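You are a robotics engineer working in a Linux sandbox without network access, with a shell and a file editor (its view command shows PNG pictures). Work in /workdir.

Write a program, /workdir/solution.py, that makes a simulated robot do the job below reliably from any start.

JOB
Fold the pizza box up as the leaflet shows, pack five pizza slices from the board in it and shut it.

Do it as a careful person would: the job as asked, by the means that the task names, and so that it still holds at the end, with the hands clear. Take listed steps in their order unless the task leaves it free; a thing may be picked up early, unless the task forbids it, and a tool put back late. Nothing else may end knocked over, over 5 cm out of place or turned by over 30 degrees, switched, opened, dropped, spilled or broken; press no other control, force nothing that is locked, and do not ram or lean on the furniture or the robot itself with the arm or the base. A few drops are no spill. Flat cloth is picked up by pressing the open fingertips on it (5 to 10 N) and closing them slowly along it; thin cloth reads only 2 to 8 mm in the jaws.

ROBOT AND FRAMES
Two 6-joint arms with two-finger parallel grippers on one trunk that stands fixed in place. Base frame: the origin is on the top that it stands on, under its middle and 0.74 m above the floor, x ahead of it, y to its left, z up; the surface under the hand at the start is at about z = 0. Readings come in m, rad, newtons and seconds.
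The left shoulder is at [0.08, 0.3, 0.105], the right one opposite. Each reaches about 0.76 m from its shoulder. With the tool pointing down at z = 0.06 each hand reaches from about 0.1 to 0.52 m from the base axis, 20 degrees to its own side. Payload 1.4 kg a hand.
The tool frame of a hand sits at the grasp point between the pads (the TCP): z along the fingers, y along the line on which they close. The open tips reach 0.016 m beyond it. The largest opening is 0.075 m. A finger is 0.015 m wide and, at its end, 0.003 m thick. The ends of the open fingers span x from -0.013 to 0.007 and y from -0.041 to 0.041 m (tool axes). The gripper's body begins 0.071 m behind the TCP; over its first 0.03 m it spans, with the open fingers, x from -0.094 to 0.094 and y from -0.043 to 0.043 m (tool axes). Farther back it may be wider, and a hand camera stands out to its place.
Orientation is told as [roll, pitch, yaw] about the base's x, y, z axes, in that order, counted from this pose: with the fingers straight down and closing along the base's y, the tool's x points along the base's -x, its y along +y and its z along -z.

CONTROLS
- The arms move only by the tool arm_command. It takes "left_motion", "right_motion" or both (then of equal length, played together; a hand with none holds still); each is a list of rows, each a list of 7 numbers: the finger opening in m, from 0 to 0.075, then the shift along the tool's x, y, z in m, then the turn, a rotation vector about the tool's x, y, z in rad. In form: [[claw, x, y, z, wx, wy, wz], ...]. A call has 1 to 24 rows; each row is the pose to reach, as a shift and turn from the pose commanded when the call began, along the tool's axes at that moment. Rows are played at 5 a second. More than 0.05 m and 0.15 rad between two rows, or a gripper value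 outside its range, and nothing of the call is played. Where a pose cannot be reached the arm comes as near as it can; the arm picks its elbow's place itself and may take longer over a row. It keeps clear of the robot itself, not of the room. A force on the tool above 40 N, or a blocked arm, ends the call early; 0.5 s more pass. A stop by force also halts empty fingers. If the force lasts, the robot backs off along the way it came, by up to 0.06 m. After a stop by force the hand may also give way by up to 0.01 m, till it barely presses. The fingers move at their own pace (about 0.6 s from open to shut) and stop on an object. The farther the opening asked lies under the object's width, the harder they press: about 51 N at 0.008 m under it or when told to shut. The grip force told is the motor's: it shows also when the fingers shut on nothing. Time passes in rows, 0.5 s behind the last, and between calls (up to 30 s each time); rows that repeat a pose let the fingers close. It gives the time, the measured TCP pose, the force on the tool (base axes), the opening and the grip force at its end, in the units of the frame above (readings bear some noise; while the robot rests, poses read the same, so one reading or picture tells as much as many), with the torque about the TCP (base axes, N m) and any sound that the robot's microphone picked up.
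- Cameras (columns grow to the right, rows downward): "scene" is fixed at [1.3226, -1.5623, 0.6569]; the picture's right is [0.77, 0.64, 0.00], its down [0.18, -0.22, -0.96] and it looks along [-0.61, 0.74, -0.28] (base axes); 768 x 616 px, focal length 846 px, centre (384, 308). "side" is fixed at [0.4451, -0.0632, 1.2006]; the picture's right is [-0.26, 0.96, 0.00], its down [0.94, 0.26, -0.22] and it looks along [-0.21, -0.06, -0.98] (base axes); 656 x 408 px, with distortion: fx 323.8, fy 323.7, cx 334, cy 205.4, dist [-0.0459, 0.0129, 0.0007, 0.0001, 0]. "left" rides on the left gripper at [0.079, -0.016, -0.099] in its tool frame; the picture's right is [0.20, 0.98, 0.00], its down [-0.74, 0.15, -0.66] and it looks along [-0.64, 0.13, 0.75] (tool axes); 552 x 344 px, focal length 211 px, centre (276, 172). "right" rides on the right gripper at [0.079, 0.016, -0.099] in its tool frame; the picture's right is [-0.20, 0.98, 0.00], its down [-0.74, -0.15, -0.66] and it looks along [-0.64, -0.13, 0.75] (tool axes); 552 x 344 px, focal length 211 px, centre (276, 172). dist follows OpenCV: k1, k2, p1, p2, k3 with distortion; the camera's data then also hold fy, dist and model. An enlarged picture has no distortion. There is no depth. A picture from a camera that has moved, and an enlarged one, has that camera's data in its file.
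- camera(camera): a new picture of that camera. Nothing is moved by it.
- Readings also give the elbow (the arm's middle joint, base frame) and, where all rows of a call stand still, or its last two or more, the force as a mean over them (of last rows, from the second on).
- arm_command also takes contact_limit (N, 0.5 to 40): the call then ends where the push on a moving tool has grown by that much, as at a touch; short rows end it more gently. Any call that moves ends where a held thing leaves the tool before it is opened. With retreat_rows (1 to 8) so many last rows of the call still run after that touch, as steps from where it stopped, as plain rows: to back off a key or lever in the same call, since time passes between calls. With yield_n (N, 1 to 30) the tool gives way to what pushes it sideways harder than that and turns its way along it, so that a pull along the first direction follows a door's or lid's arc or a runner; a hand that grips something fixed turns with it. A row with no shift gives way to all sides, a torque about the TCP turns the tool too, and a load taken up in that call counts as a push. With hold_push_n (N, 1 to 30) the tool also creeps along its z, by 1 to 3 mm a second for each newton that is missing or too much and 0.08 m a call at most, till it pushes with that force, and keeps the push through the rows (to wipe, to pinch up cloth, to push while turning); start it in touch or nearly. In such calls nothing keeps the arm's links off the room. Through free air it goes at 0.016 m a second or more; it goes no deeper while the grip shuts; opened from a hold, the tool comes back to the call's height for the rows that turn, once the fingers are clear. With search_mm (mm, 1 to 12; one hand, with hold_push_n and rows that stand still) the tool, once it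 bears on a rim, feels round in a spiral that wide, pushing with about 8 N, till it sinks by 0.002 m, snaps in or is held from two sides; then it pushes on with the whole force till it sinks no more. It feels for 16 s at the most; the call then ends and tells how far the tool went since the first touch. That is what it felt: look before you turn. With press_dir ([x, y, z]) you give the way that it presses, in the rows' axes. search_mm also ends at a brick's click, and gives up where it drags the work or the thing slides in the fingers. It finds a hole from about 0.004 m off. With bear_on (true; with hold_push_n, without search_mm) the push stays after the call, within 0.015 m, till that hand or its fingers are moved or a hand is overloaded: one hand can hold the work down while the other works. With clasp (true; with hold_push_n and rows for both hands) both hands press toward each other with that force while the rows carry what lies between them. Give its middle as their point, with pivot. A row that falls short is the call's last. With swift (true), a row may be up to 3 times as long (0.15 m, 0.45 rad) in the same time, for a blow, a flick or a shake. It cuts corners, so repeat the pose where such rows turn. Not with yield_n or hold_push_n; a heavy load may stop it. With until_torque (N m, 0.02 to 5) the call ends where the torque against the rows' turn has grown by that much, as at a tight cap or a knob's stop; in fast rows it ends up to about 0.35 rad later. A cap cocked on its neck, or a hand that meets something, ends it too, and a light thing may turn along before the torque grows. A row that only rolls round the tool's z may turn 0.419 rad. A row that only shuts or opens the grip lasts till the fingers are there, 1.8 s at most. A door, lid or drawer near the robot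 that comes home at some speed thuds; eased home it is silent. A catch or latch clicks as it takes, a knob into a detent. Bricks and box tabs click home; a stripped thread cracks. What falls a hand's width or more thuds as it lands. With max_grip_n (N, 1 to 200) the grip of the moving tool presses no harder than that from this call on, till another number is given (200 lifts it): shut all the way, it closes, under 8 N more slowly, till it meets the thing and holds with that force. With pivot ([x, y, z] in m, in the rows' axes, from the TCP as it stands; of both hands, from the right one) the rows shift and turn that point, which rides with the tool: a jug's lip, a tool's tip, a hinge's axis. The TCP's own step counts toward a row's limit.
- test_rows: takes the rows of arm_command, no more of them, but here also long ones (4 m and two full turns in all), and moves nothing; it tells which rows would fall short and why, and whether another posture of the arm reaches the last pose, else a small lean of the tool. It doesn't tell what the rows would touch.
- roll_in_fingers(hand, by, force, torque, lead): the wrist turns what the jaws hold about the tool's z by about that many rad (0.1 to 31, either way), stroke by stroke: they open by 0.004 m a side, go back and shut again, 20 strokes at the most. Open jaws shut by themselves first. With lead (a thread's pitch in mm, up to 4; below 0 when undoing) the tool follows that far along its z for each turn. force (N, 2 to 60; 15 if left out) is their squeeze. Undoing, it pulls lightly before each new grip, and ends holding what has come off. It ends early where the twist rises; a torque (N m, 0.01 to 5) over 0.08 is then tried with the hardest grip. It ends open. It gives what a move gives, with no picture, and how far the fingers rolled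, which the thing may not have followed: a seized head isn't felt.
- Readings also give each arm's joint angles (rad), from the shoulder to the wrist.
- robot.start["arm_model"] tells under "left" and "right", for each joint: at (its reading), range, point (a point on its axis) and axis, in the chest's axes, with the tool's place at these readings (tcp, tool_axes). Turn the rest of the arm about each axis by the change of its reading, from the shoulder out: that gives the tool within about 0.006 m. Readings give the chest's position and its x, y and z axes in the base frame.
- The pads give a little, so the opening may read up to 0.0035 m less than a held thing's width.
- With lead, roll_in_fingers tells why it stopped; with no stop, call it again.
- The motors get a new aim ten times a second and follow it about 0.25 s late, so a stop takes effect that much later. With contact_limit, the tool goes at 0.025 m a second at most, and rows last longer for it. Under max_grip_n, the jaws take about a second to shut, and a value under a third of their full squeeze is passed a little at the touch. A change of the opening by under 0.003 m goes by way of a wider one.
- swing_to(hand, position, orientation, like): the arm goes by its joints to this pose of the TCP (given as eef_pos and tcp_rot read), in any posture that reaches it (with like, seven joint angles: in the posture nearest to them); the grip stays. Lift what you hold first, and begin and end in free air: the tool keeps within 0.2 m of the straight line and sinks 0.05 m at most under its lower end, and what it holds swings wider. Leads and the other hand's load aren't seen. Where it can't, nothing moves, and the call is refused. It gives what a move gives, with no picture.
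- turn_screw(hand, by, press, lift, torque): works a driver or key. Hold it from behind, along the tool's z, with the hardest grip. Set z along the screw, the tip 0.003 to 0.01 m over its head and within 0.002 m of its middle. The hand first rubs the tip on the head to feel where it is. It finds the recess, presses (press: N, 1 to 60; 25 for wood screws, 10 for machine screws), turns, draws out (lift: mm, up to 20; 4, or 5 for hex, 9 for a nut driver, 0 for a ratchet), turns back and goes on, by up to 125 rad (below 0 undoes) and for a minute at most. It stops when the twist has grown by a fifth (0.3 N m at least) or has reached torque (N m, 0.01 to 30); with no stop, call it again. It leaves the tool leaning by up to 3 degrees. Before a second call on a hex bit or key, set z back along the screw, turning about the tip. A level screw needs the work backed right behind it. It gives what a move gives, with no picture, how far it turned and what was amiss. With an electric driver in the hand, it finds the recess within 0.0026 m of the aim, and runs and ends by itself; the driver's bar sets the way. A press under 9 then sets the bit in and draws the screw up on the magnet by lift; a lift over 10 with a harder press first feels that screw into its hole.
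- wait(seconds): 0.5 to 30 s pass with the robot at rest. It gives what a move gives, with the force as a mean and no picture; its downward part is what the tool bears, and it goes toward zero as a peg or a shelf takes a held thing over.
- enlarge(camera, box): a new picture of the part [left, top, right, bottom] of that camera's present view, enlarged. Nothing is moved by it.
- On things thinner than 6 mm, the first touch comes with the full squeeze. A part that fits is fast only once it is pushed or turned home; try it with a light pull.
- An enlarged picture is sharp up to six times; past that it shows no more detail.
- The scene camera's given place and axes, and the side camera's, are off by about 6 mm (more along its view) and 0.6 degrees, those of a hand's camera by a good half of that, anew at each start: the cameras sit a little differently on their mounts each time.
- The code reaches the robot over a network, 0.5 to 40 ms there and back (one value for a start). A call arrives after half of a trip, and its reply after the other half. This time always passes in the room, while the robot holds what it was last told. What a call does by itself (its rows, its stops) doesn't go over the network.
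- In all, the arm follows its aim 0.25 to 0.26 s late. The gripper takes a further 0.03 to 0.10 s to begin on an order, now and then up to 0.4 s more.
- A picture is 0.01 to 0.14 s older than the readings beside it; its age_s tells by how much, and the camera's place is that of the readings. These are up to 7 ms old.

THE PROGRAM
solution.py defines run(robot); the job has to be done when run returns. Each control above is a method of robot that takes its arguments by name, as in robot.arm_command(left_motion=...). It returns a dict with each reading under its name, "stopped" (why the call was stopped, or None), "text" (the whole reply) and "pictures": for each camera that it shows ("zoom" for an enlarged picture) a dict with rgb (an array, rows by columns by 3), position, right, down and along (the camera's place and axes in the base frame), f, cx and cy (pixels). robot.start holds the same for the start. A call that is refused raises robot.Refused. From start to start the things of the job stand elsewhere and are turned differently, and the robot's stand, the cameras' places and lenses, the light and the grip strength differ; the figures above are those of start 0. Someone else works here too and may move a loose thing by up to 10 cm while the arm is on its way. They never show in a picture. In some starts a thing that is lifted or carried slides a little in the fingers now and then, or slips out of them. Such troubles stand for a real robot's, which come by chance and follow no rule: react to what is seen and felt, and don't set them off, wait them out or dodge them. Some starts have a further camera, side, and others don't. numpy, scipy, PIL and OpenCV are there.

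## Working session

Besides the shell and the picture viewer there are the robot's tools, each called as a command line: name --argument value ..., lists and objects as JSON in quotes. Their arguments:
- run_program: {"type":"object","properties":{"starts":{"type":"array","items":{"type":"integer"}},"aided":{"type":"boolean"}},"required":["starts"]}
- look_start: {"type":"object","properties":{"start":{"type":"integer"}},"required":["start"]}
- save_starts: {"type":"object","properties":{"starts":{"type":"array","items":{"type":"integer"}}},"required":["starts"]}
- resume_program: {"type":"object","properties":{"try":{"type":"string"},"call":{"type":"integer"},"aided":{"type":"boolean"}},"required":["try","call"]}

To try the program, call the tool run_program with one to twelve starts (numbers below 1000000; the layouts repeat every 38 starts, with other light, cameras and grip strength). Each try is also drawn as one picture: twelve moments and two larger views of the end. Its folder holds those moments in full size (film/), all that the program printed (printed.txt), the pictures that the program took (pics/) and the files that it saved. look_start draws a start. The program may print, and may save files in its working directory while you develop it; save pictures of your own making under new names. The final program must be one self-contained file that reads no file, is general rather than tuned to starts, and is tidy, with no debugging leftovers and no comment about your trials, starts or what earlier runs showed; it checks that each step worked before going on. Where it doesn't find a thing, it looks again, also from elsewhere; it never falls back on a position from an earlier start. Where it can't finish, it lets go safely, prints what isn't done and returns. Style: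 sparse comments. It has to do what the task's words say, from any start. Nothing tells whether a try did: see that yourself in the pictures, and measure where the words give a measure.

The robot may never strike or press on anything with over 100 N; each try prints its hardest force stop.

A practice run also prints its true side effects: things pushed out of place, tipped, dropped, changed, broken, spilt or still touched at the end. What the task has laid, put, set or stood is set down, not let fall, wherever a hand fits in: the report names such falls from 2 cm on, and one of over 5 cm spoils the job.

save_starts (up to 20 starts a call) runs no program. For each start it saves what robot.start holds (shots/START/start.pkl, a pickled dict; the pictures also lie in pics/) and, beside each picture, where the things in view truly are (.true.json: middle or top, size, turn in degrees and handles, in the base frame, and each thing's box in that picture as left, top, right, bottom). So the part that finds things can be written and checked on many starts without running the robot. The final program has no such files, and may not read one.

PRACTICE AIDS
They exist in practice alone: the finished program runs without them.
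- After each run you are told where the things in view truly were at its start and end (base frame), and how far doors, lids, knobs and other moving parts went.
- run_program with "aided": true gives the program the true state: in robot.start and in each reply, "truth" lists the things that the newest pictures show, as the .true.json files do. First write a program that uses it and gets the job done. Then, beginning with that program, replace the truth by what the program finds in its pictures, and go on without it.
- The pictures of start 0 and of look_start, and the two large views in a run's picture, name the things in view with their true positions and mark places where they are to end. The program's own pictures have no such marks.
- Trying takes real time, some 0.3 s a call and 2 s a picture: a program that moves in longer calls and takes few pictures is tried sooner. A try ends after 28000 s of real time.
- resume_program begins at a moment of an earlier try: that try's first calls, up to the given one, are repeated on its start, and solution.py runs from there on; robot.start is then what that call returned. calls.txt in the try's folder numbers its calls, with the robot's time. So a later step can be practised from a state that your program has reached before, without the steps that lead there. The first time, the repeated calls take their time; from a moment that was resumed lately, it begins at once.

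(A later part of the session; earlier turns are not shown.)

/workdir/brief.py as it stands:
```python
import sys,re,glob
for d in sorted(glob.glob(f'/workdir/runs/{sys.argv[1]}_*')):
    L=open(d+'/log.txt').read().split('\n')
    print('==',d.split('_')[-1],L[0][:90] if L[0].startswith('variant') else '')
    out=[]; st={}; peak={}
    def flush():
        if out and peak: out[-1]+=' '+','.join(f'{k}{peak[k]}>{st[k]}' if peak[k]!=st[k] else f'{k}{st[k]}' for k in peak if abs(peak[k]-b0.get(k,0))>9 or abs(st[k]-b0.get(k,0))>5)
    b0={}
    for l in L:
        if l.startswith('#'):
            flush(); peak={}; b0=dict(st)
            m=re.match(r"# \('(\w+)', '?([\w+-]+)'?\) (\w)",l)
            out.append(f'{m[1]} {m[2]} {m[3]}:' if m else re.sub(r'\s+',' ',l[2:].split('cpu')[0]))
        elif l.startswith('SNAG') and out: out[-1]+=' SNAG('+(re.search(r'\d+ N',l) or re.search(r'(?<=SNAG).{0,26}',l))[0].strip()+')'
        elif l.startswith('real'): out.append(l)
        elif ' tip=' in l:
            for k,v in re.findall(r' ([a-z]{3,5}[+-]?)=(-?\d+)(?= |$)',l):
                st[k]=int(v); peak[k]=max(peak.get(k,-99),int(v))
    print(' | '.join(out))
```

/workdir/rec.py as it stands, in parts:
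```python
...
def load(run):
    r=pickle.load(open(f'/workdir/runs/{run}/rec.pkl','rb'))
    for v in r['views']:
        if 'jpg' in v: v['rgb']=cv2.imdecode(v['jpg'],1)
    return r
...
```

View /workdir/runs/045_start41/film.png

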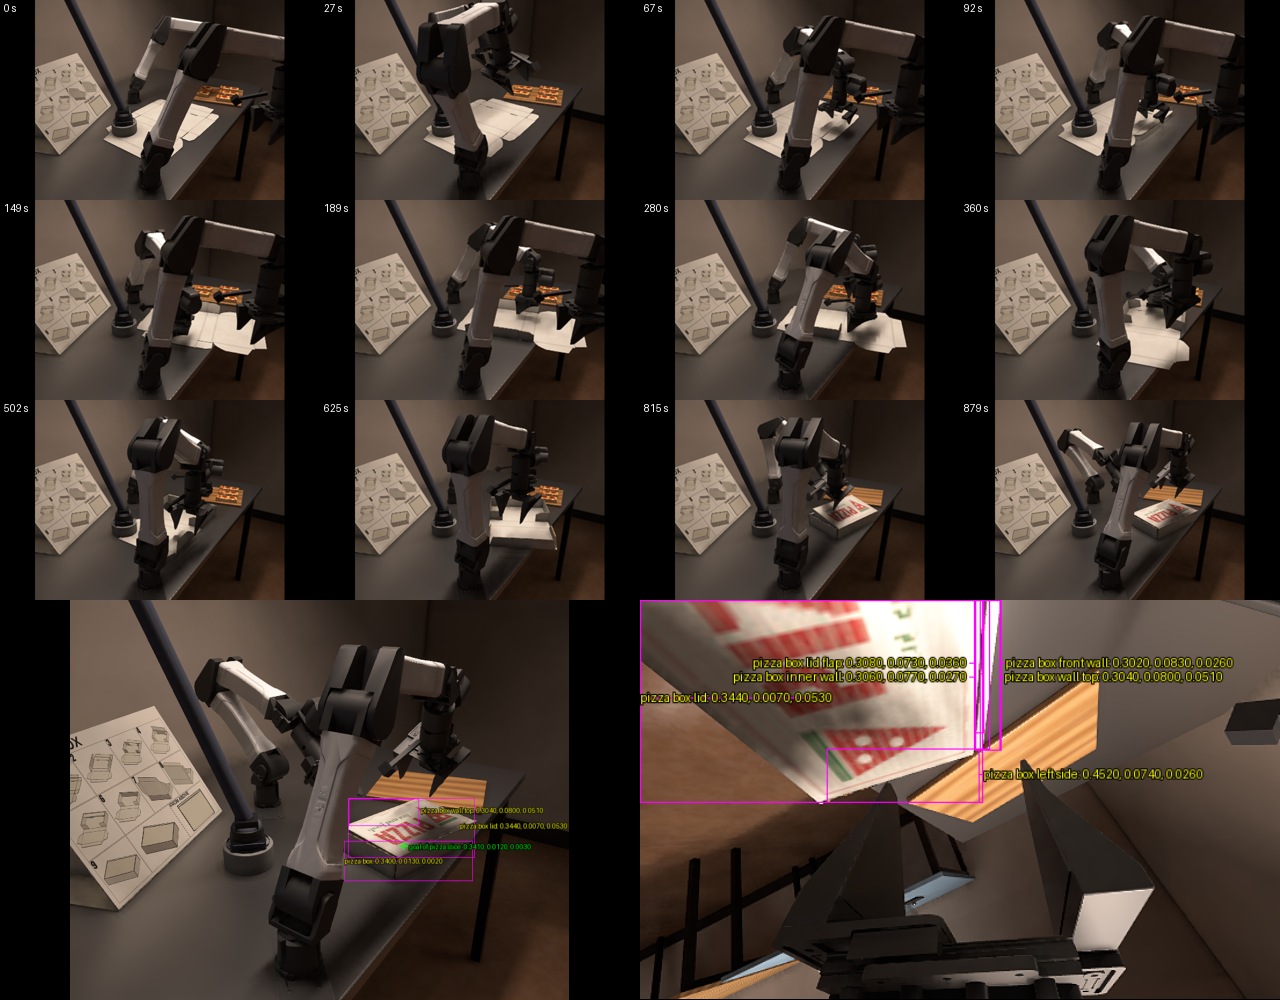

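```bash
cd /workdir && python3 brief.py 045 | sed -E 's/ \| /|/g' | cut -c1-2300
```

```text
== start39 variant 8 {'side_view': 1} /workdir/runs/045_start39
pry side+ r: side+15|pry side+ r: side+86>45|pry side- r: side-9|pry side- r: side-64>35|pry side- r: side-139>71|press side+ r: side+142>77|crack ear+ l: ear+136>74|crack heel+ l: heel+160>88|crack ear- r: ear-119>62|tuck ear- r: ear-136>72,side-89|drag right [ 259.3 -116.5 163. ]  side-71|crack heel- l: heel-119>62|tuck heel- l: heel-167>89,side-89|drag right [ 297.1 -156.5 102.4]  side-71|pry inner r: rim11|pry inner r: inner10>1,rim55>26|raise front l: front70>28,rim47>27,ear-80,side-88|drag right [ 281.7 -135.2 102.2]  ear-72,side-71|lock front l: ear-89,front91,side-89,ear+111>90,inner98,rim96>83,side+90|pry flap r: flap9|pry flap r: flap88>43|pry wing- r: wing-10|pry wing- r: SNAG(45 N) wing-41|press flap r: flap123>66|press flap r: flap152>81|press wing- r: wing-122>78|flatten wing- r: wing-172>97|drag right [354.9 -79. 84.5]  |drag right [368.8 -78.1 75.7] |drag left [425.6 -75.7 47. ] |pry wing+ r: wing+10|pry wing+ r: wing+86>42|press wing+ r: wing+147>78|flatten wing+ r: wing+167>94|drag left [431.8 -72.5 70.5] |drag right [352.7 -71.7 120. ] |raise lid r: back61>21|pack0 slice l:|pack1 slice l:|pack2 slice l:|pack3 slice r:|pack4 slice l:|shut lid r: lid90,flap109>91|shut lid r:|real 1493 sim 975 cpu 108
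== start41 variant 6 {'flap': (76, 172), 'stay': 40, 'home': 18, 'wingtop': 180, 'flat': 25} /workdir
pry side- l: |pry side- l: side-50>25|pry side- l: SNAG(46 N) side-46|press side- l: side-140>89|drag left [260. 28.9 152.9]  side-76|pry side+ l: side+28|pry side+ l: side+112>55|press side+ l: side+144>79|crack heel+ r: heel+160>87|crack ear- l: ear-119>62|tuck ear- l: ear-136>72|crack heel- l: heel-88>45|tuck heel- l: heel-166>88,side-88>75,side+89|drag left [298. 49.1 62.9]  side+79|crack ear+ l: ear+136>73|pry inner l: rim18|raise front l: front62>30,inner11>3,rim43>22|lock front l: ear+89,front91,side+89,ear-111>90,inner90,rim96>90,side-90|drag left [271.7 98.2 43.8] |pry wing- r: wing-21|pry wing- r: wing-98>48|press wing- r: wing-151>81|flatten wing- r: wing-172>97|drag left [306.2 135.3 65.9] |pry flap l: flap11|pry flap l: flap85>43|press flap l: flap160>86|drag left [325.1 98.6 75.5] |pry wing+ r: wing+17|pry wing+ r: wing+94>48|press wing+ r: wing+152>82|flatten wing+ r: wing+172>98|drag left [340.5 15.8 124.2] |raise lid r: wing+90,back59>20|pack0 slice l:|pack1 slice l: SNAG(stopped in row 4 (left ha)|pack1 slice l:|pack2 slice l:|pack3 slice l:|pack4 slice l:|shut lid r: lid94>91,flap112>87|shut lid r:|real 1363 sim 879 cpu 105
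== start43 variant 3 {'flap': (64, 150), 'stay': 60, 'ajar': 155, 'arm': 0.6, 'wingtop': 180} /workdi
pry side- l: |pry side- l: side-62>32|pry side- l: side-12|pry side+ l: side+10|pry side+ l: side+67>34|pry side- l: side-80>39|pry side+ l: side+138>69|press side- l: side-141>76|crack ear- r: ear-136>73|crack ear+ l: ear+120>63|tuck ear+ l: ear+132>69,side+82>65,side-90|drag left [270.3 65.2 68.3]  side-77|crack heel- r: heel-119>63|tuck heel- r: heel-169>91,side-87>76,side+89|drag left [345.8 13.8 66.4]  side+69|crack heel+ l: heel+161>88|pry inner l: rim18|raise front l: front64>31,inner11>3,rim44>21|lock front l: SNAG(44 N) ear-89,front91,side-89,ear+120,inner13,rim85,side+90|lock front l: ear+87>72,ear-80>73,front65>23,inner5,rim95>80,side-77|raise front l: SNAG(box moved) rim56,side+69|raise front l: front73>29,rim71>56,ear+95>70,ear-93>73|lock front l: SNAG(41 N) SNAG(no wall in the fingers) ear-96>73,front85>34,side-89>76,ear+132>76,rim87>58,side+92>69|drag right [319.2 -74.9 -38.6] |pry wing+ l: wing+19|pry wing+ l: wing+111>55|flatten wing+ l: wing+95>58|flatten wing+ l: wing+93>59|flatten wing+ r: wing+96>63,ear-84,side-89|drag right [376.8 -27.6 -33.6]  |drag right [353. -65.8 -43.2]  |drag right [374.1 -41.6 -42. ]  ear-73,side-77|pry wing- l: wing-26|pry wing- l: wing-157>78|flatten wing- l: wing-172>96,ear-85,side-90|drag right [381.2 -11.3 -30. ]  ear-73,side-77|pry flap r: flap9|pry flap r: flap85>41|press flap l: flap109>58|press flap l: flap123>66,ear-84,side-89|drag right [381.2 -18.3 -42.4]  ear-73,side-77|raise lid r: wing-90>89,back40>11|raise lid r: back40>11|raise lid r: back41>13,lid9>-1|pack0 slice l:|pack1 slice l:|pack2 slice l:|pack3 slice l:|pack4 slice l: ear-86,side-90|drag right [384.9 -10.7 -46.1]  ear-73,side-77|shut lid l: SNAG(49 N)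 front12,inner10>3,rim112>67,lid14>0,side-90,wing+52,back47|drag right [302.8 -25.3 -84.3]  side-77|raise front r: SNAG(66 N) flap53,lid75,wing+-14|shut lid l: SNAG(no free path)|real 1773 sim 1139 cpu 135
== start45 variant 2 {'flap': (76, 172), 'stay': 40, 'home': 18, 'wingtop': 180, 'flat': 25} /workdir
pry side+ r: |pry side+ r: side+52>34|pry side+ r: side+138>69|pry side- r: side-6|pry side- r: side-69>34|pry side- r: side-138>68|crack ear+ l: ear+136>74|crack ear- r: ear-119>62,side-78>69|tuck ear- r: ear-130>70,side-83>67|crack heel- r: side-78>65,heel-119>62|tuck heel- r: heel-160>87,side-89|drag right [ 296.3 -191.1 132.7]  side-69|crack heel+ r: heel+160>88|pry inner r: rim16|pry inner r: inner11>2,rim56>30|raise front l: front28>18,rim61>28|raise front l: front69>21,rim49>31,ear-81>70|raise front l: front73>28,rim46>31,ear+84>74,ear-84>79,side-87|drag right [245.5 -97.6 -42.7]  ear-70,side-69|lock front r: SNAG(54 N) ear+91,front91,side+89,ear-121>116,inner16,rim83,side-92|lock front r: ear-113>71,ear+86>76,front60>28,inner7,rim92>71,side-67|lock front r: ear+116>74,front25>13,rim157>84,ear-108>71|raise front r: side+87>69,ear-151>81,front84>1,rim122,side-87>69,ear+81|drag right [ 225.4 -108.5 -46.5]  SNAG(no wall in the fingers) SNAG(no wall in the fingers) front15,rim91>89,side+90|drag left [ 433.4 -114.5 34.1]  side+69|pry wing+ r: |pry wing+ r: SNAG(40 N)|pry wing- r: SNAG(40 N)|pry wing- r: wing-21|pry wing+ r: wing+68>36|press wing+ r: wing+152>81|flatten wing+ r: wing+172>98|pry wing- r: wing-118>59|flatten wing- r: wing-96>70|flatten wing- r: SNAG(no place for the box)|real 1338 sim 812 cpu 99
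== start49 variant 0 {'side_view': 1} /workdir/runs/045_start49
pry side- l: side-16|pry side- l: side-85>42|pry side+ l: SNAG(40 N)|press side- l: side-140>76|pry side+ l:|pry side+ l:|pry side+ l: |pry side+ l: side+53>30|pry side+ l: side+135>67|press side+ l: side+138>77|crack ear- r: ear-136>73|crack heel- r: heel-160>87|crack ear+ l: ear+120>63|tuck ear+ l: ear+140>72,side+83>72,side-90|drag left [293.3 108.3 74.8]  side-77|crack heel+ r: heel+119>62,side+78|tuck heel+ r: heel+169>91,side+89>76|pry inner l: rim16,side+90|drag left [278.9 -51.7 20.9]  |drag right [ 258.9 -168.5 -78.6]  side+78|raise front r: front74>36,inner13>4,rim46>22,ear+84,ear-84>73,side-71,side+71|lock front r: ear+110>90,ear-90,front90,side-89,inner98,rim95>82,side+90|pry flap r: flap19|pry wing+ l: wing+20|pry wing+ l: wing+104>50|press wing+ l: wing+147>79|flatten wing+ l: wing+164>93|pry flap r: flap93>46|press flap r: flap152>82|drag right [337.4 -87.9 -66.2] |pry wing- l: wing-81>39|press wing- l: wing-123>67|flatten wing- l: wing-172>96|drag right [358.5 -42.3 -49.1] |raise lid r: SNAG(no free path)|raise lid r: SNAG(no free path)|raise lid r: SNAG(no free path)|raise lid r: SNAG(no free path)|pack0 slice l:|pack1 slice l:|pack2 slice l:|pack3 slice l:|pack4 slice l:|shut lid l:|shut lid l:|shut lid l:|real 1465 sim 937 cpu 108
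== start52 variant 1 {'flap': (55, 135), 'stay': 40, 'side_view': 1} /workdir/runs/045_start52
pry side- l: |pry side- l: side-24|pry side- l: side-107>51|press side- l: side-143>90|drag left [ 198.3 55.7 -149.8]  side-78|pry side+ l: |pry side+ l: SNAG(40 N) |pry side+ l: side+25|pry side+ l: SNAG(40 N) side+10|pry side+ l: side+67>36|press side+ l: side+139>73|crack heel+ r: heel+119>62|tuck heel+ r: heel+168>90,side+87>72|crack ear+ r: ear+89>46|tuck ear+ r: ear+135>72,side+90|drag right [ 290.7 -11.5 -120. ]  side+74|crack heel- l: heel-160>88,side-90|drag right [332.4 -64.9 -71.7]  side-78|crack ear- r: ear-135>73|pry inner r: rim17|pry inner r: inner11>1,rim56>29|raise front r: front60>28,rim56>29|lock front r: ear-92>90,front91,side-89,ear+116>90,inner99,rim93>81,side+89|pry wing+ l: |pry wing+ l: wing+68>36|pry wing- l: wing-22|pry wing- l: wing-108>52|press wing- l: wing-122>66|flatten wing- l: wing-110>71|flatten wing- l: wing-168>92|press wing+ l: wing+157>84|flatten wing+ l: wing+171>97|drag right [ 251.3 -73.9 -107. ] |pry flap l: flap6|pry flap l: flap35|press flap l: flap84>47|press flap l: flap119>62|drag right [ 229.5 49.7 -148.2] |raise lid l: back57>20|pack0 slice l:|pack1 slice l:|pack2 slice l:|pack3 slice l:|pack4 slice l:|drag left [ 231.3 48.3 -137.5] |shut lid l: SNAG(48 N) lid20>16|shut lid l: SNAG(48 N) flap66,lid40|shut lid l: SNAG(45 N)|real 1632 sim 1008 cpu 124
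== start54 variant 7 {'flap': (64, 150), 'stay': 60, 'ajar': 155, 'arm': 0.6, 'wingtop': 180} /workdi
pry side- l: SNAG(40 N) |pry side- l: side-17|pry side- r: side-82>41|press side- l: side-16|pry side- l: side-62>33|pry side- l: side-137>68|press side- l: side-142>90|drag left [ 127. 31.8 -168.2]  side-79|pry side+ l: |pry side+ l: side+50>25|pry side+ l: SNAG(59 N) side+37|press side+ l: side+15|pry side+ l: SNAG(no place for the box) side+69>37|crack heel+ r: SNAG(no card in the fingers) |crack heel+ r: SNAG(no card in the fingers)|crack heel+ r: SNAG(no card in the fingers)|crack heel- l: heel-119>63|tuck heel- l: heel-169>90|crack heel+ r: SNAG(no card in the fingers)|real 609 sim 390 cpu 55
== start77 variant 5 {'flap': (55, 135), 'stay': 40, 'side_view': 1} /workdir/runs/045_start77
pry side+ r: side+9|pry side+ r: side+65>37|pry side- r: side-10|pry side- r: side-68>36|press side+ r: side+140>74|press side- r: side-135>72|crack ear+ l: ear+136>74|crack heel+ l: heel+160>87|crack ear- r: ear-118>62|tuck ear- r: ear-132>71,side-88|drag right [ 277.7 -119.4 163.2]  side-72|crack heel- l: heel-119>62|tuck heel- l: heel-168>90,side-88>72|pry inner r: rim16|pry inner r: rim61>30,side-90|drag right [ 308. -147.4 99.7]  side-73|raise front l: SNAG(40 N)|raise front l: front57>27,rim60>31|lock front l: SNAG(55 N) front91,side+88,ear+92>90,ear-120>90,inner106,rim91>74,side-91>89|pry flap r: |pry flap r: flap92>44|press flap r: flap124>65|pry wing- r: wing-34|pry wing- r: SNAG(52 N) wing-130>73|drag right [ 228.5 -182. -173. ] |pry wing+ r: wing+26|pry wing+ r: wing+132>66|flatten wing+ r: wing+167>94|drag right [ 298.5 -122. 115.2] |flatten wing- r: wing-168>93|raise lid r: back61>21|pack0 slice l:|pack1 slice l:|pack2 slice l:|pack3 slice r:|pack4 slice l:|shut lid r: SNAG(46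 N) lid43|shut lid r: SNAG(41 N) lid58>44|shut lid r: SNAG(45 N)|real 1445 sim 884 cpu 90
== start87 variant 9 {'flap': (55, 135), 'stay': 40, 'side_view': 1} /workdir/runs/045_start87
pry side- l: side-11|pry side- l: side-60>38|pry side+ l: SNAG(40 N)|pry side+ l: SNAG(40 N)|pry side+ l:|pry side+ l: side+25|press side- l: side-139>75|pry side+ l: side+95>46|press side+ l: side+137>75|crack ear- r: ear-136>73|crack ear+ l: ear+119>63|tuck ear+ l: SNAG(out of reach) ear+49|tuck ear+ l: SNAG(no free path) ear+58,side+20|tuck ear+ l: ear+99>59,side+30>19,side-89|drag left [286. 94. 70.3]  side-75|crack heel- r: heel-90>46|tuck heel- r: heel-169>89,side-89>88|drag left [ 198.5 67.1 -141.7]  side-76|crack heel+ r: SNAG(40 N)|crack heel+ r: heel+88>46,side+79>37|tuck heel+ r: heel+147>66,side+71>20|tuck heel+ r: heel+94>69,side+34|tuck heel+ r: SNAG(out of reach) SNAG(out of reach)|real 854 sim 513 cpu 78
== start90 variant 4 {'side_view': 1} /workdir/runs/045_start90
pry side- l: |pry side- l: side-51>28|pry side- l: side-101>48|press side- l: side-142>90|drag left [ 179.1 37.8 -149.7]  side-77|pry side+ l: |pry side+ l: side+54>26|pry side+ l: side+11|pry side+ l: SNAG(48 N) side+36|press side+ l: SNAG(40 N) side+54|press side+ l: side+141>77|crack heel+ r: heel+118>62|tuck heel+ r: heel+168>92,side+88>75|crack ear+ r: ear+89>46|tuck ear+ r: ear+135>72,side+90|drag right [ 289.2 -17.2 -120.7]  side+77|crack heel- l: side-89,heel-160>88|drag right [329.3 -69.8 -71.6]  side-77|crack ear- r: ear-136>73|pry inner r: rim18|raise front r: front66>32,inner11>3,rim42>21,side+71|lock front r: ear-90,front91,side-89,ear+110>90,inner90,rim96>90|pry wing+ l: side+90,wing+20|pry wing+ l: wing+147>75|flatten wing+ l: wing+170>94|pry wing- l: wing-20|pry wing- l: wing-97>47|press wing- l: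 wing-148>77|flatten wing- l: wing-171>95|drag right [ 254.5 -45.2 -102.8] |pry flap l: flap23|pry flap l: flap102>51|press flap l: flap116>63|press flap l: flap141>75|drag right [ 221.4 48.5 -142.8] |raise lid l: back56>18|pack0 slice l:|pack1 slice l:|pack2 slice l:|pack3 slice l:|pack4 slice l: SNAG(no slice in the fingers)|pack4 slice l:|shut lid l: SNAG(54 N) SNAG(43 N)|real 1475 sim 936 cpu 109
```

```bash
cd /workdir && for n in 39 41 52 77 90; do echo "== $n"; awk '/pack4/{f=1} f' runs/045_start$n/log.txt | grep -v TEXT | awk '/slices 0/{g=1} g' | cut -c1-150 | head -${N:-24}; done
```

```text
== 39
   slices 0 [(0.0, 86.0, 13.0, 1), (1.0, 39.0, 11.0, 179), (-4.0, -95.0, 13.0, 0), (-3.0, -54.0, 13.0, 0), (3.0, -4.0, 13.0, 0)]
# ('shut', 'lid') right cost 1.2 call 536 t=896 cpu 2.5
  hold l tip=87,-23,28 w=0 e=0,0,-1 F=-2,2,0 g=38 
   check 0.49 moved [-1.1  5.5] err [0.  2.5]
  r tip=-246,57,53 w=75 e=-0,1,0 F=-0,-0,2 g=0 
  r tip=6,58,140 w=75 e=-1,2,1 F=1,-2,2 g=0 box=342,-81,2 -245 t0 lid=26
  r tip=53,57,90 w=75 e=-0,2,1 F=1,-1,2 g=1 lid=69
  r tip=53,57,90 w=75 e=-0,2,1 F=1,-1,2 g=0 flap=109
  r tip=56,58,75 w=75 e=-0,2,1 F=2,-2,5 g=0 box=342,-82,2 -245 t0 lid=79
  r tip=56,58,75 w=75 e=-0,2,1 F=0,-2,4 g=0 flap=96
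  r tip=58,59,53 w=75 e=-1,2,0 F=-2,-2,21 g=0 flap=91 lid=90
  r tip=54,52,64 w=75 e=0,1,-0 F=-0,0,-1 g=0 
  r tip=37,46,111 w=75 e=1,-0,-1 F=-1,0,-2 g=0 
   fit 0.12 err [3.  3.5] 3.9  tip= 
# ('shut', 'lid') right cost 0.9 call 562 t=936 cpu 1.9
  hold l tip=88,26,27 w=0 e=1,1,-0 F=-2,2,-0 g=39 
   check 0.12 moved [0. 0.] err [3.  3.5]
  r tip=-75,-43,126 w=75 e=-0,1,0 F=1,-0,1 g=0 back=87 heel-=89
  r tip=-26,-42,116 w=75 e=1,3,1 F=3,1,1 g=0 
  r tip=34,-39,85 w=75 e=0,3,1 F=-1,-0,1 g=0 
  r tip=34,-39,84 w=75 e=0,3,1 F=-1,-1,1 g=0 
  r tip=42,-36,69 w=75 e=0,4,1 F=-2,-2,-2 g=0 
  r tip=42,-36,69 w=75 e=-0,3,1 F=-1,-1,-1 g=0 
  r tip=47,-33,52 w=74 e=-1,3,0 F=-2,-2,25 g=0 box=342,-82,1 -245 t0 flap=88 lid=92
== 41
   slices 0 [(-3.0, 90.0, 13.0, 2), (-8.0, 48.0, 13.0, 2), (-7.0, -94.0, 13.0, 178), (-11.0, -51.0, 13.0, 178), (-7.0, -0.0, 13.0, 179)]
# ('shut', 'lid') right cost 0.9 call 472 t=784 cpu 2.6
  hold l tip=88,-20,28 w=0 e=0,1,-1 F=-2,2,1 g=41 box=340,18,2 -238 t0 
   check 0.32 moved [0.6 3.2] err [ 2.3 -1.7]
  r tip=-248,58,54 w=75 e=-0,-0,0 F=0,-0,1 g=0 box=340,17,2 -239 t0 
  r tip=3,60,151 w=75 e=0,0,1 F=2,-2,3 g=0 lid=27
  r tip=50,59,98 w=75 e=0,1,1 F=2,1,2 g=0 box=339,17,2 -240 t0 lid=70
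  r tip=50,59,98 w=75 e=-0,1,1 F=1,0,1 g=0 flap=112 lid=75
  r tip=51,60,84 w=75 e=-1,1,0 F=0,-1,5 g=0 box=340,12,2 -242 t0 flap=109 lid=82
  r tip=51,59,84 w=75 e=-1,1,0 F=1,-2,2 g=0 flap=92
  r tip=49,66,54 w=74 e=-3,1,-0 F=-1,-1,21 g=0 flap=87 lid=94
  r tip=51,54,73 w=75 e=-0,0,-0 F=-0,-0,-2 g=0 lid=91
  r tip=33,48,118 w=75 e=0,-1,-1 F=-0,1,-1 g=0 
   fit 0.11 err [2.3 3.3] 3.5  tip= 
# ('shut', 'lid') right cost 0.9 call 499 t=831 cpu 2.8
  hold l tip=87,26,26 w=0 e=0,1,-0 F=-0,2,-0 g=41 
   check 0.15 moved [0. 0.] err [2.3 3.3]
  r tip=-76,-41,136 w=75 e=0,0,1 F=0,-1,0 g=0 back=87 heel-=89
  r tip=-32,-39,124 w=75 e=1,2,1 F=4,2,1 g=0 
  r tip=27,-38,91 w=75 e=-0,2,1 F=1,-1,1 g=0 
  r tip=27,-38,90 w=75 e=-0,2,1 F=0,-0,1 g=0 
  r tip=34,-35,77 w=75 e=-1,2,1 F=-1,-0,1 g=0 
  r tip=34,-35,76 w=75 e=-1,2,1 F=1,-0,1 g=0 
  r tip=36,-28,51 w=74 e=-4,3,-0 F=-2,-3,25 g=0 box=340,12,1 -242 t0 
== 52
   slices 0 [(-6.0, 93.0, 13.0, 1), (-7.0, 51.0, 13.0, 1), (-6.0, -92.0, 13.0, 179), (-6.0, -49.0, 13.0, 179), (-4.0, 1.0, 13.0, 0)]
  hold l tip=77,-1,29 w=9 e=0,0,-1 F=1,0,2 g=40 
# drag left [ 231.3   48.3 -137.5] cpu 6.0
   fit 0.43 err [ 0.8 -0.7] 0.7  tip= 
# ('shut', 'lid') left cost 0.9 call 584 t=932 cpu 3.3
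  hold r tip=88,50,26 w=0 e=-1,0,-0 F=-2,-1,-0 g=46 box=244,46,2 -140 t0 
   check 0.39 moved [ 0.5 -0.1] err [ 1.3 -0.8]
  l tip=-246,-60,55 w=75 e=0,1,-1 F=3,1,-0 g=0 
  l tip=-2,-59,154 w=75 e=1,-2,-1 F=-1,8,16 g=1 box=241,44,1 -138 t0 flap=60 lid=20
   stopped: stopped in row 5 (left hand): the force on the tool passed its limit at 48 N (the readings are from after the 
SNAG stopped in row 5 (left hand): the force on the tool passed its limit at 48 N (the readings are from after the stop); the commanded pose is now th
   fit 0.18 err [0. 0.] 0.0  tip= lid=16
# ('shut', 'lid') left cost 1.1 call 601 t=959 cpu 2.5
  hold r tip=87,50,27 w=0 e=-1,1,-0 F=-2,-1,0 g=46 box=243,48,2 -135 t0 
   check 0.32 moved [ 1.4 -3.5] err [ 1.4 -2.5]
  l tip=-229,-26,89 w=75 e=1,0,-0 F=0,0,1 g=0 box=244,47,2 -135 t0 flap=66 lid=8
  l tip=2,-25,141 w=75 e=0,1,-1 F=1,1,3 g=0 box=242,48,2 -134 t0 lid=25
   stopped: stopped in row 10 (left hand): the force on the tool passed its limit at 48 N (the readings are from after the
SNAG stopped in row 10 (left hand): the force on the tool passed its limit at 48 N (the readings are from after the stop); the commanded pose is now t
   fit 0.17 err [0. 0.] 0.0  tip= lid=40
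# ('shut', 'lid') left cost 1.1 call 618 t=982 cpu 2.2
  hold r tip=86,49,27 w=0 e=-0,1,0 F=-1,-1,1 g=46 box=243,51,2 -131 t0 
   check 0.21 moved [0. 0.] err [0. 0.]
  l tip=-181,-25,129 w=75 e=0,0,-1 F=0,0,1 g=0 lid=26
== 77
   slices 0 [(7.0, 78.0, 13.0, 1), (5.0, 31.0, 11.0, 179), (8.0, -97.0, 13.0, 2), (3.0, -55.0, 13.0, 2), (-7.0, -6.0, 23.0, 0)]
# ('shut', 'lid') right cost 1.2 call 488 t=795 cpu 2.4
  hold l tip=89,-23,27 w=0 e=1,0,-0 F=-1,2,1 g=43 
   check 0.45 moved [2.2 0.4] err [2.2 0.4]
  r tip=-249,57,54 w=75 e=-0,0,0 F=-0,-1,1 g=0 
  r tip=10,52,143 w=75 e=1,1,1 F=1,-2,3 g=0 box=296,-132,2 -245 t0 lid=36
   stopped: stopped in row 8 (right hand): the force on the tool passed its limit at 46 N (the readings are from after the
SNAG stopped in row 8 (right hand): the force on the tool passed its limit at 46 N (the readings are from after the stop); the commanded pose is now t
   fit 0.13 err [0. 0.] 0.0  tip= lid=43 wing+=91
# ('shut', 'lid') right cost 1.2 call 504 t=821 cpu 2.9
  hold l tip=88,26,28 w=0 e=1,1,0 F=-1,3,2 g=42 box=296,-138,2 -248 t0 
   check 0.43 moved [3.4 4.2] err [3.4 3.2]
  r tip=-172,-46,132 w=75 e=0,0,1 F=-1,-0,1 g=0 box=296,-137,2 -248 t0 lid=25
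  r tip=-13,-55,142 w=75 e=0,-2,0 F=2,-1,6 g=2 box=293,-134,2 -240 t0 flap=42 lid=43
  r tip=13,-51,103 w=75 e=-10,-7,2 F=-4,-7,29 g=3 box=292,-134,1 -238 t0 flap=58 lid=58
  r tip=14,-52,103 w=75 e=-10,-7,1 F=-4,-4,28 g=2 box=293,-134,1 -238 t0 
   stopped: stopped in row 4 (right hand): the force on the tool passed its limit at 41 N (the readings are from after the
SNAG stopped in row 4 (right hand): the force on the tool passed its limit at 41 N (the readings are from after the stop); the commanded pose is now t
   fit 0.2 err [0. 0.] 0.0  tip= flap=66 lid=44
# ('shut', 'lid') right cost 1.1 call 524 t=852 cpu 1.4
  hold l tip=88,-48,31 w=0 e=0,0,-1 F=-4,3,1 g=42 box=292,-130,2 -237 t0 back=72
   check 0.28 moved [0. 0.] err [0. 1.]
  r tip=-171,-16,131 w=75 e=0,0,0 F=0,-1,1 g=0 box=292,-131,2 -237 t0 lid=28
  r tip=-9,-16,136 w=75 e=1,1,1 F=2,0,2 g=0 lid=45
== 90
   slices 0 [(-3.0, 96.0, 13.0, 0), (-4.0, 54.0, 13.0, 0), (-4.0, -86.0, 13.0, 0), (-5.0, -50.0, 22.0, 0), (-3.0, 3.0, 12.0, 1)]
# ('shut', 'lid') left cost 0.7 call 546 t=892 cpu 2.3
  hold r tip=86,51,28 w=0 e=-1,0,-0 F=-2,-1,-1 g=46 
   check 0.6 moved [0.4 2.6] err [-1.2  1.1]
  l tip=-246,-32,48 w=75 e=1,1,-1 F=4,1,-0 g=0 
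  l tip=-1,-29,153 w=75 e=0,-1,-2 F=0,5,13 g=0 box=230,46,2 -139 t0 flap=73 lid=22
   stopped: stopped in row 6 (left hand): the force on the tool passed its limit at 54 N (the readings are from after the 
SNAG stopped in row 6 (left hand): the force on the tool passed its limit at 54 N (the readings are from after the stop); the commanded pose is now th
   fit 0.13 err [-1.2  0.1] -3.5  tip= lid=20
   stopped: stopped in row 3 (left hand): the force on the tool passed its limit at 43 N (the readings are from after the 
SNAG stopped in row 3 (left hand): the force on the tool passed its limit at 43 N (the readings are from after the stop); the commanded pose is now th
   fit 0.46 err [-1.2 -1.2] -0.5  tip= back=88 flap=12 heel-=89 inner=91 lid=88 rim=88
real 1475 sim 936 cpu 109
```

```bash
cd /workdir && cat rec.py | head -40; python3 - <<'EOF'
import rec
for n in (52,77,90,41):
    R=rec.load(f'045_start{n}')
    print(n,[(i,v['camera'][0:2],v['call']) for i,v in enumerate(R['views']) if v['job'] and v['job'][0]=='shut'][:14])
EOF
```

```text
import sys,pickle,cv2,numpy as np
def load(run):
    r=pickle.load(open(f'/workdir/runs/{run}/rec.pkl','rb'))
    for v in r['views']:
        if 'jpg' in v: v['rgb']=cv2.imdecode(v['jpg'],1)
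    return r
if __name__=='__main__':
    r=load(sys.argv[1]); a,b=int(sys.argv[2]),int(sys.argv[3]); cam=sys.argv[4] if len(sys.argv)>4 else 'scene'
    cols=int(sys.argv[5]) if len(sys.argv)>5 else 3
    W=1440//cols
    t=[]
    for v in r['views']:
        if a<=v['call']<=b and (cam=='all' or v['camera']==cam or (cam=='hand' and v['camera'] in('left','right'))):
            im=cv2.resize(v['rgb'],(W,int(W*0.75)),interpolation=cv2.INTER_AREA).copy(); cv2.putText(im,f"{v['call']} {v['job']}",(4,16),0,0.5,(255,255,0),1); t.append(im)
    while len(t)%cols: t.append(t[0]*0)
    cv2.imwrite('/workdir/pics/m.png',np.vstack([np.hstack(t[i:i+cols]) for i in range(0,len(t),cols)])[...,::-1])
52 [(219, 'le', 589), (220, 'sc', 591), (221, 'sc', 594), (222, 'sc', 596), (223, 'le', 599), (224, 'sc', 600), (225, 'si', 601), (226, 'le', 607), (227, 'sc', 609), (228, 'sc', 611), (229, 'sc', 613), (230, 'le', 616), (231, 'sc', 617), (232, 'si', 618)]
77 [(182, 'ri', 492), (183, 'sc', 494), (184, 'sc', 497), (185, 'sc', 499), (186, 'ri', 502), (187, 'sc', 503), (188, 'si', 504), (189, 'ri', 510), (190, 'sc', 512), (191, 'sc', 514), (192, 'sc', 516), (193, 'sc', 518), (194, 'sc', 520), (195, 'ri', 522)]
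90 [(210, 'le', 551), (211, 'sc', 553), (212, 'sc', 556), (213, 'sc', 558), (214, 'le', 561), (215, 'sc', 562), (216, 'si', 563)]
41 [(159, 'ri', 477), (160, 'sc', 479), (161, 'sc', 482), (162, 'sc', 484), (163, 'sc', 486), (164, 'sc', 488), (165, 'sc', 490), (166, 'sc', 493), (167, 'sc', 495), (168, 'sc', 497), (169, 'ri', 498), (170, 'sc', 499), (171, 'ri', 505), (172, 'sc', 507)]
```

```bash
cd /workdir && cat > pick.py <<'EOF'
import sys,cv2,numpy as np,rec
# usage: pick.py cols run:i,j,k ...
cols=int(sys.argv[1]); W=1500//cols; t=[]
for a in sys.argv[2:]:
    run,ids=a.split(':'); R=rec.load(run)
    for i in ids.split(','):
        v=R['views'][int(i)]
        im=cv2.resize(v['rgb'],(W,int(W*0.72)),interpolation=cv2.INTER_AREA).copy(); cv2.putText(im,f"{run[-2:]} {i} c{v['call']} {v['job'][0]}",(4,16),0,0.5,(255,255,0),1); t.append(im)
while len(t)%cols: t.append(t[0]*0)
cv2.imwrite('/workdir/pics/m.png',np.vstack([np.hstack(t[i:i+cols]) for i in range(0,len(t),cols)])[...,::-1])
EOF
python3 pick.py 4 045_start52:221,222,225,232 045_start77:184,185,188,192 045_start90:212,213,216,215
```

```text
(no output)
```

View /workdir/pics/m.png

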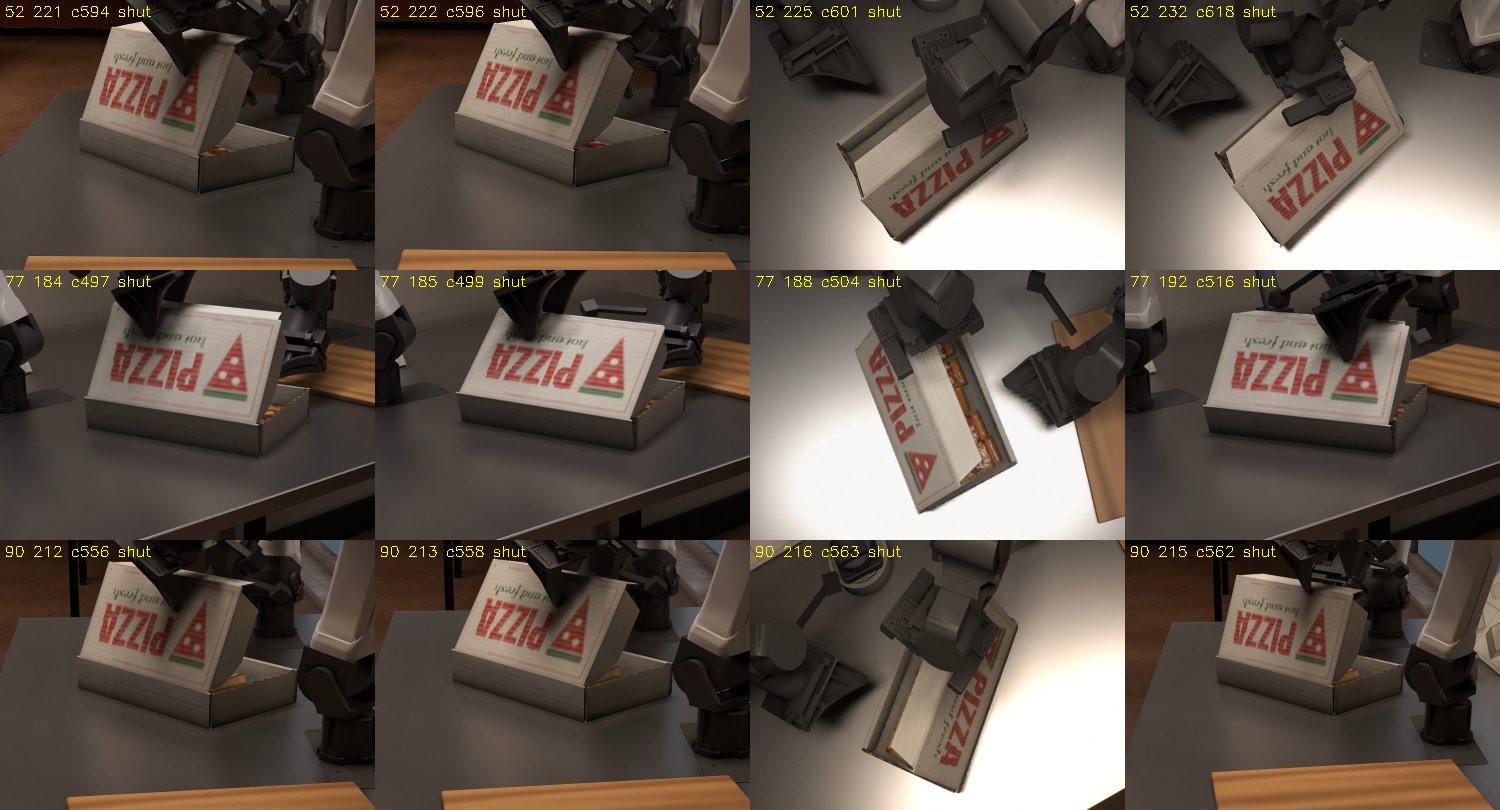

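```bash
cd /workdir && cat > t_sh.py <<'EOF'
import sys,rec,numpy as np
from scipy.spatial.transform import Rotation
np.set_printoptions(suppress=True,precision=0,linewidth=200)
DOWN=np.diag([-1.,1,-1])
for n,hand,c0,c1 in ((52,'left',591,598),(90,'left',553,560),(77,'right',494,501),(41,'right',479,485)):
    R=rec.load(f'045_start{n}')
    print(n)
    for v in R['views']:
        if c0<=v['call']<=c1:
            t=v['truth']; b=t['box']; a=np.radians(b['yaw']-90); Rb=Rotation.from_euler('z',a).as_matrix()
            r=v['reply']; Rt=Rotation.from_euler('xyz',r[hand+'_tcp_rot']).as_matrix()@DOWN
            tips=[Rb.T@(np.array(r[hand+'_eef_pos'])+Rt@[0,s*r[hand+'_width']/2,0.016]-np.array(b['centre']))*1e3 for s in(1,-1)]
            print(v['call'],*tips,'F',Rb.T@r[hand+'_force'],{k:round(t['folds'][k]) for k in('back','lid','flap','wing+','wing-','heel+','heel-') if k in t['seen']},b['tilt'])
EOF
python3 t_sh.py
```

```text
52
591 [-282.  -55.   40.] [-213.  -69.   66.] F [-3.  1. -0.] {'lid': -1, 'flap': 62, 'wing-': 90} 0
594 [-34. -47. 153.] [ 36. -63. 176.] F [-5. -6. 16.] {'lid': 20, 'flap': 60, 'wing-': 90} 0
596 [-26. -46. 150.] [ 45. -60. 168.] F [ 1. -5. 11.] {'lid': 25, 'flap': 60, 'wing-': 90} 0
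90
553 [-281.  -29.   34.] [-212.  -43.   59.] F [-3.  2. -0.] {'lid': -1, 'flap': 75, 'wing-': 90} 0
556 [-32. -19. 150.] [ 37. -36. 175.] F [-4. -4. 13.] {'lid': 22, 'flap': 73, 'wing-': 90} 0
558 [-19. -19. 145.] [ 53. -33. 163.] F [ 1. -6. 11.] {'lid': 29, 'flap': 73, 'wing-': 90} 0
77
494 [-207.   58.   58.] [-280.   54.   40.] F [-1.  1.  1.] {'lid': -1, 'flap': 60, 'wing+': 90} 0
497 [ 31.  53. 140.] [-43.  52. 134.] F [-2.  0.  3.] {'lid': 36, 'flap': 60, 'wing+': 90} 0
499 [ 42.  52. 111.] [-33.  52. 116.] F [-0.  3.  5.] {'lid': 58, 'flap': 59, 'wing+': 91} 0
41
479 [-217.   63.   70.] [-283.   51.   38.] F [-0.  0.  1.] {'lid': -1, 'flap': 86, 'wing+': 90} 0
482 [ 32.  67. 168.] [-36.  55. 137.] F [-2. -1.  3.] {'lid': 27, 'flap': 86, 'wing+': 90} 0
484 [ 79.  66. 113.] [10. 54. 86.] F [-0. -2.  2.] {'lid': 70, 'flap': 86, 'wing+': 90} 0
```

```bash
cd /workdir && cat > t_sh.py <<'EOF'
import sys,rec,numpy as np
from scipy.spatial.transform import Rotation
np.set_printoptions(suppress=True,precision=0,linewidth=200)
DOWN=np.diag([-1.,1,-1])
for n,hand,t0,t1 in ((52,'left',940,1010),(90,'left',900,940),(77,'right',805,850),(41,'right',795,812)):
    R=rec.load(f'045_start{n}')
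    print(n); last=None
    for c in R['record']:
        r=c['reply']
        if t0<=r['time']<=t1 and r.get('truth') and hand+'_motion' in c['args']:
            T={t['name'].replace('pizza box ',''):t for t in r['truth']}
            b=T.get('pizza box') or last
            if b is None or 'lid' not in T: continue
            last=b; a=np.radians(b['yaw']-90); Rb=Rotation.from_euler('z',a).as_matrix()
            Rt=Rotation.from_euler('xyz',r[hand+'_tcp_rot']).as_matrix()@DOWN
            tips=sorted([Rb.T@(np.array(r[hand+'_eef_pos'])+Rt@[0,s*r[hand+'_width']/2,0.016]-np.array(b['centre']))*1e3 for s in(1,-1)],key=lambda p:p[0])
            print(round(r['time']),tips[0],'F',Rb.T@r[hand+'_force'],'lidc',Rb.T@(np.array(T['lid']['centre'])-b['centre'])*1e3,{k[:9]:round(T[k]['now']) for k in T if 'wing' in k or 'back' in k or 'lid' in k},b['tilt'],(r['stopped'] or '')[:20])
EOF
python3 t_sh.py | sed 's/[{}'"'"']//g' | cut -c1-190
```

```text
52
947 [-307.  -76.   82.] F [-2.  1.  1.] lidc [-196.   -2.   40.] lid flap: 62, left lid : 90, lid: -1 0 
948 [-282.  -55.   40.] F [-3.  1. -0.] lidc [-196.   -2.   40.] lid flap: 62, left lid : 90, lid: -1 0 
954 [-58. -50. 157.] F [-2.  1.  1.] lidc [-68.  -1. 122.] lid flap: 62, left lid : 90, lid: 10 0 
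955 [-34. -47. 153.] F [-5. -6. 16.] lidc [-53.   1. 119.] lid flap: 60, left lid : 90, lid: 20 0 
956 [-26. -46. 150.] F [ 1. -5. 11.] lidc [-47.   0. 116.] lid flap: 60, left lid : 90, lid: 25 0 stopped in row 5 (le
958 [-42. -55. 201.] F [-1. -1. -1.] lidc [-65.   1. 121.] lid flap: 60, left lid : 90, lid: 16 0 
970 [-287.  -42.  133.] F [-5. -1.  5.] lidc [-174.    1.   78.] lid flap: 115, lid: 12, left lid : 90 0 
971 [-266.  -15.   88.] F [-0.  0.  1.] lidc [-180.    1.   69.] lid flap: 66, lid: 8, left lid : 90 0 
976 [-23. -16. 149.] F [-2. -0.  3.] lidc [-47.   1. 116.] lid flap: 66, lid: 25, left lid : 90 0 
979 [ -8. -16. 127.] F [ 3. -6. 12.] lidc [-38.  -0. 101.] lid flap: 68, lid: 58, left lid : 91 0 stopped in row 10 (l
980 [ -6. -26. 176.] F [-1. -0. -1.] lidc [-50.  -0. 112.] lid flap: 66, lid: 40, left lid : 91 0 
993 [-229.  -43.  174.] F [-2.  2.  4.] lidc [-145.   -0.   98.] lid flap: 90, lid: 31, left lid : 91 0 
995 [-217.  -22.  130.] F [-0.  0.  1.] lidc [-163.    0.   87.] lid flap: 67, lid: 26, left lid : 91 0 
998 [-33. -20. 146.] F [-2.  1.  2.] lidc [-55.  -0. 114.] lid flap: 66, lid: 38, left lid : 91, back wall: 79 0 
1001 [ -8. -20. 114.] F [-2. -9. 32.] lidc [-35.  -0. 100.] lid flap: 82, lid: 59, left lid : 91 0 
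1007 [-10. -20. 117.] F [ 2. -4. 10.] lidc [-35.   0.  98.] lid flap: 87, lid: 59, left lid : 91, right lid: 94 0 stopped in row 3 (le
1008 [ -7. -32. 167.] F [ 1.  1. -1.] lidc [-50.  -1. 110.] lid flap: 66, lid: 44, left lid : 91, right lid: 94 0 
90
900 [-99. -20. 121.] F [ 0. -2. -1.] lidc [-196.   -1.   37.] back wall: 18, left back: 87, lid: -1, right bac: 91, left lid : 90, lid flap: 75 0 
909 [-304.  -46.   76.] F [-2.  1.  0.] lidc [-196.   -1.   37.] lid flap: 75, left lid : 90, lid: -1 0 
910 [-281.  -29.   34.] F [-3.  2. -0.] lidc [-196.   -1.   37.] lid flap: 75, lid: -1, left lid : 90 0 
916 [-68. -21. 157.] F [-2.  2.  2.] lidc [-77.  -1. 122.] lid flap: 75, lid: 9, left lid : 90 0 
917 [-32. -19. 150.] F [-4. -4. 13.] lidc [-50.   0. 117.] lid flap: 73, lid: 22, left lid : 90 0 
919 [-19. -19. 145.] F [ 1. -6. 11.] lidc [-41.  -0. 114.] lid flap: 73, lid: 29, left lid : 90 0 stopped in row 6 (le
920 [-34. -27. 195.] F [-0.  0. -1.] lidc [-61.  -0. 120.] lid flap: 74, lid: 19, left lid : 90 0 
934 [69. -8. 74.] F [-2. -3.  0.] lidc [-5.  1. 60.] lid flap: 64, lid: 81, left lid : 90 0 
936 [69. -8. 58.] F [-1. -2.  6.] lidc [-6. -0. 50.] lid flap: 4, lid: 89, left lid : 90 0 stopped in row 3 (le
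77
807 [-286.   83.   85.] F [-2. -2.  0.] lidc [-196.    1.   41.] right lid: 90, lid flap: 60, lid: -1 0 
809 [-280.   54.   40.] F [-1.  1.  1.] lidc [-196.    1.   41.] lid flap: 60, right lid: 90, lid: -1 0 
814 [-86.  52. 144.] F [-3. -2.  2.] lidc [-85.   1. 116.] lid flap: 60, right lid: 90, lid: 37 0 
816 [-43.  52. 134.] F [-2.  0.  3.] lidc [-46.   1. 112.] lid flap: 60, right lid: 90, lid: 36 0 
818 [-33.  52. 116.] F [-0.  3.  5.] lidc [-36.   0.  99.] lid flap: 59, right lid: 91, lid: 58 0 stopped in row 8 (ri
820 [-32.  62. 173.] F [-1.  1. -1.] lidc [-52.   0. 111.] lid flap: 60, right lid: 91, lid: 43 0 
837 [-218.  -15.  161.] F [-2. -2.  1.] lidc [-161.   -1.   88.] lid flap: 61, lid: 25, left lid : 93 0 
838 [-207.  -51.  119.] F [-0.  1.  1.] lidc [-161.   -1.   88.] lid flap: 61, lid: 25, left lid : 93 0 
841 [-70. -51. 134.] F [-2. -1.  6.] lidc [-71.  -1. 114.] lid flap: 42, lid: 43, left lid : 93, left back: 89 0 
844 [-48. -52. 106.] F [-3.  7. 29.] lidc [-49.  -0. 104.] lid flap: 58, lid: 58, left lid : 93 0 
41
798 [-306.   75.   78.] F [ 3.  3. -1.] lidc [-195.   -2.   39.] lid flap: 86, right lid: 90, lid: -1 0 
799 [-283.   51.   38.] F [-0.  0.  1.] lidc [-195.   -2.   39.] lid flap: 86, right lid: 90, lid: -1 0 
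805 [-66.  54. 149.] F [-0. -3.  2.] lidc [-69.   0. 122.] lid flap: 86, right lid: 90, lid: 9 0 
806 [-36.  55. 137.] F [-2. -1.  3.] lidc [-44.   1. 114.] lid flap: 86, right lid: 90, lid: 27 0 
808 [10. 54. 86.] F [-0. -2.  2.] lidc [-9.  1. 74.] lid flap: 86, right lid: 90, lid: 70 0 
```

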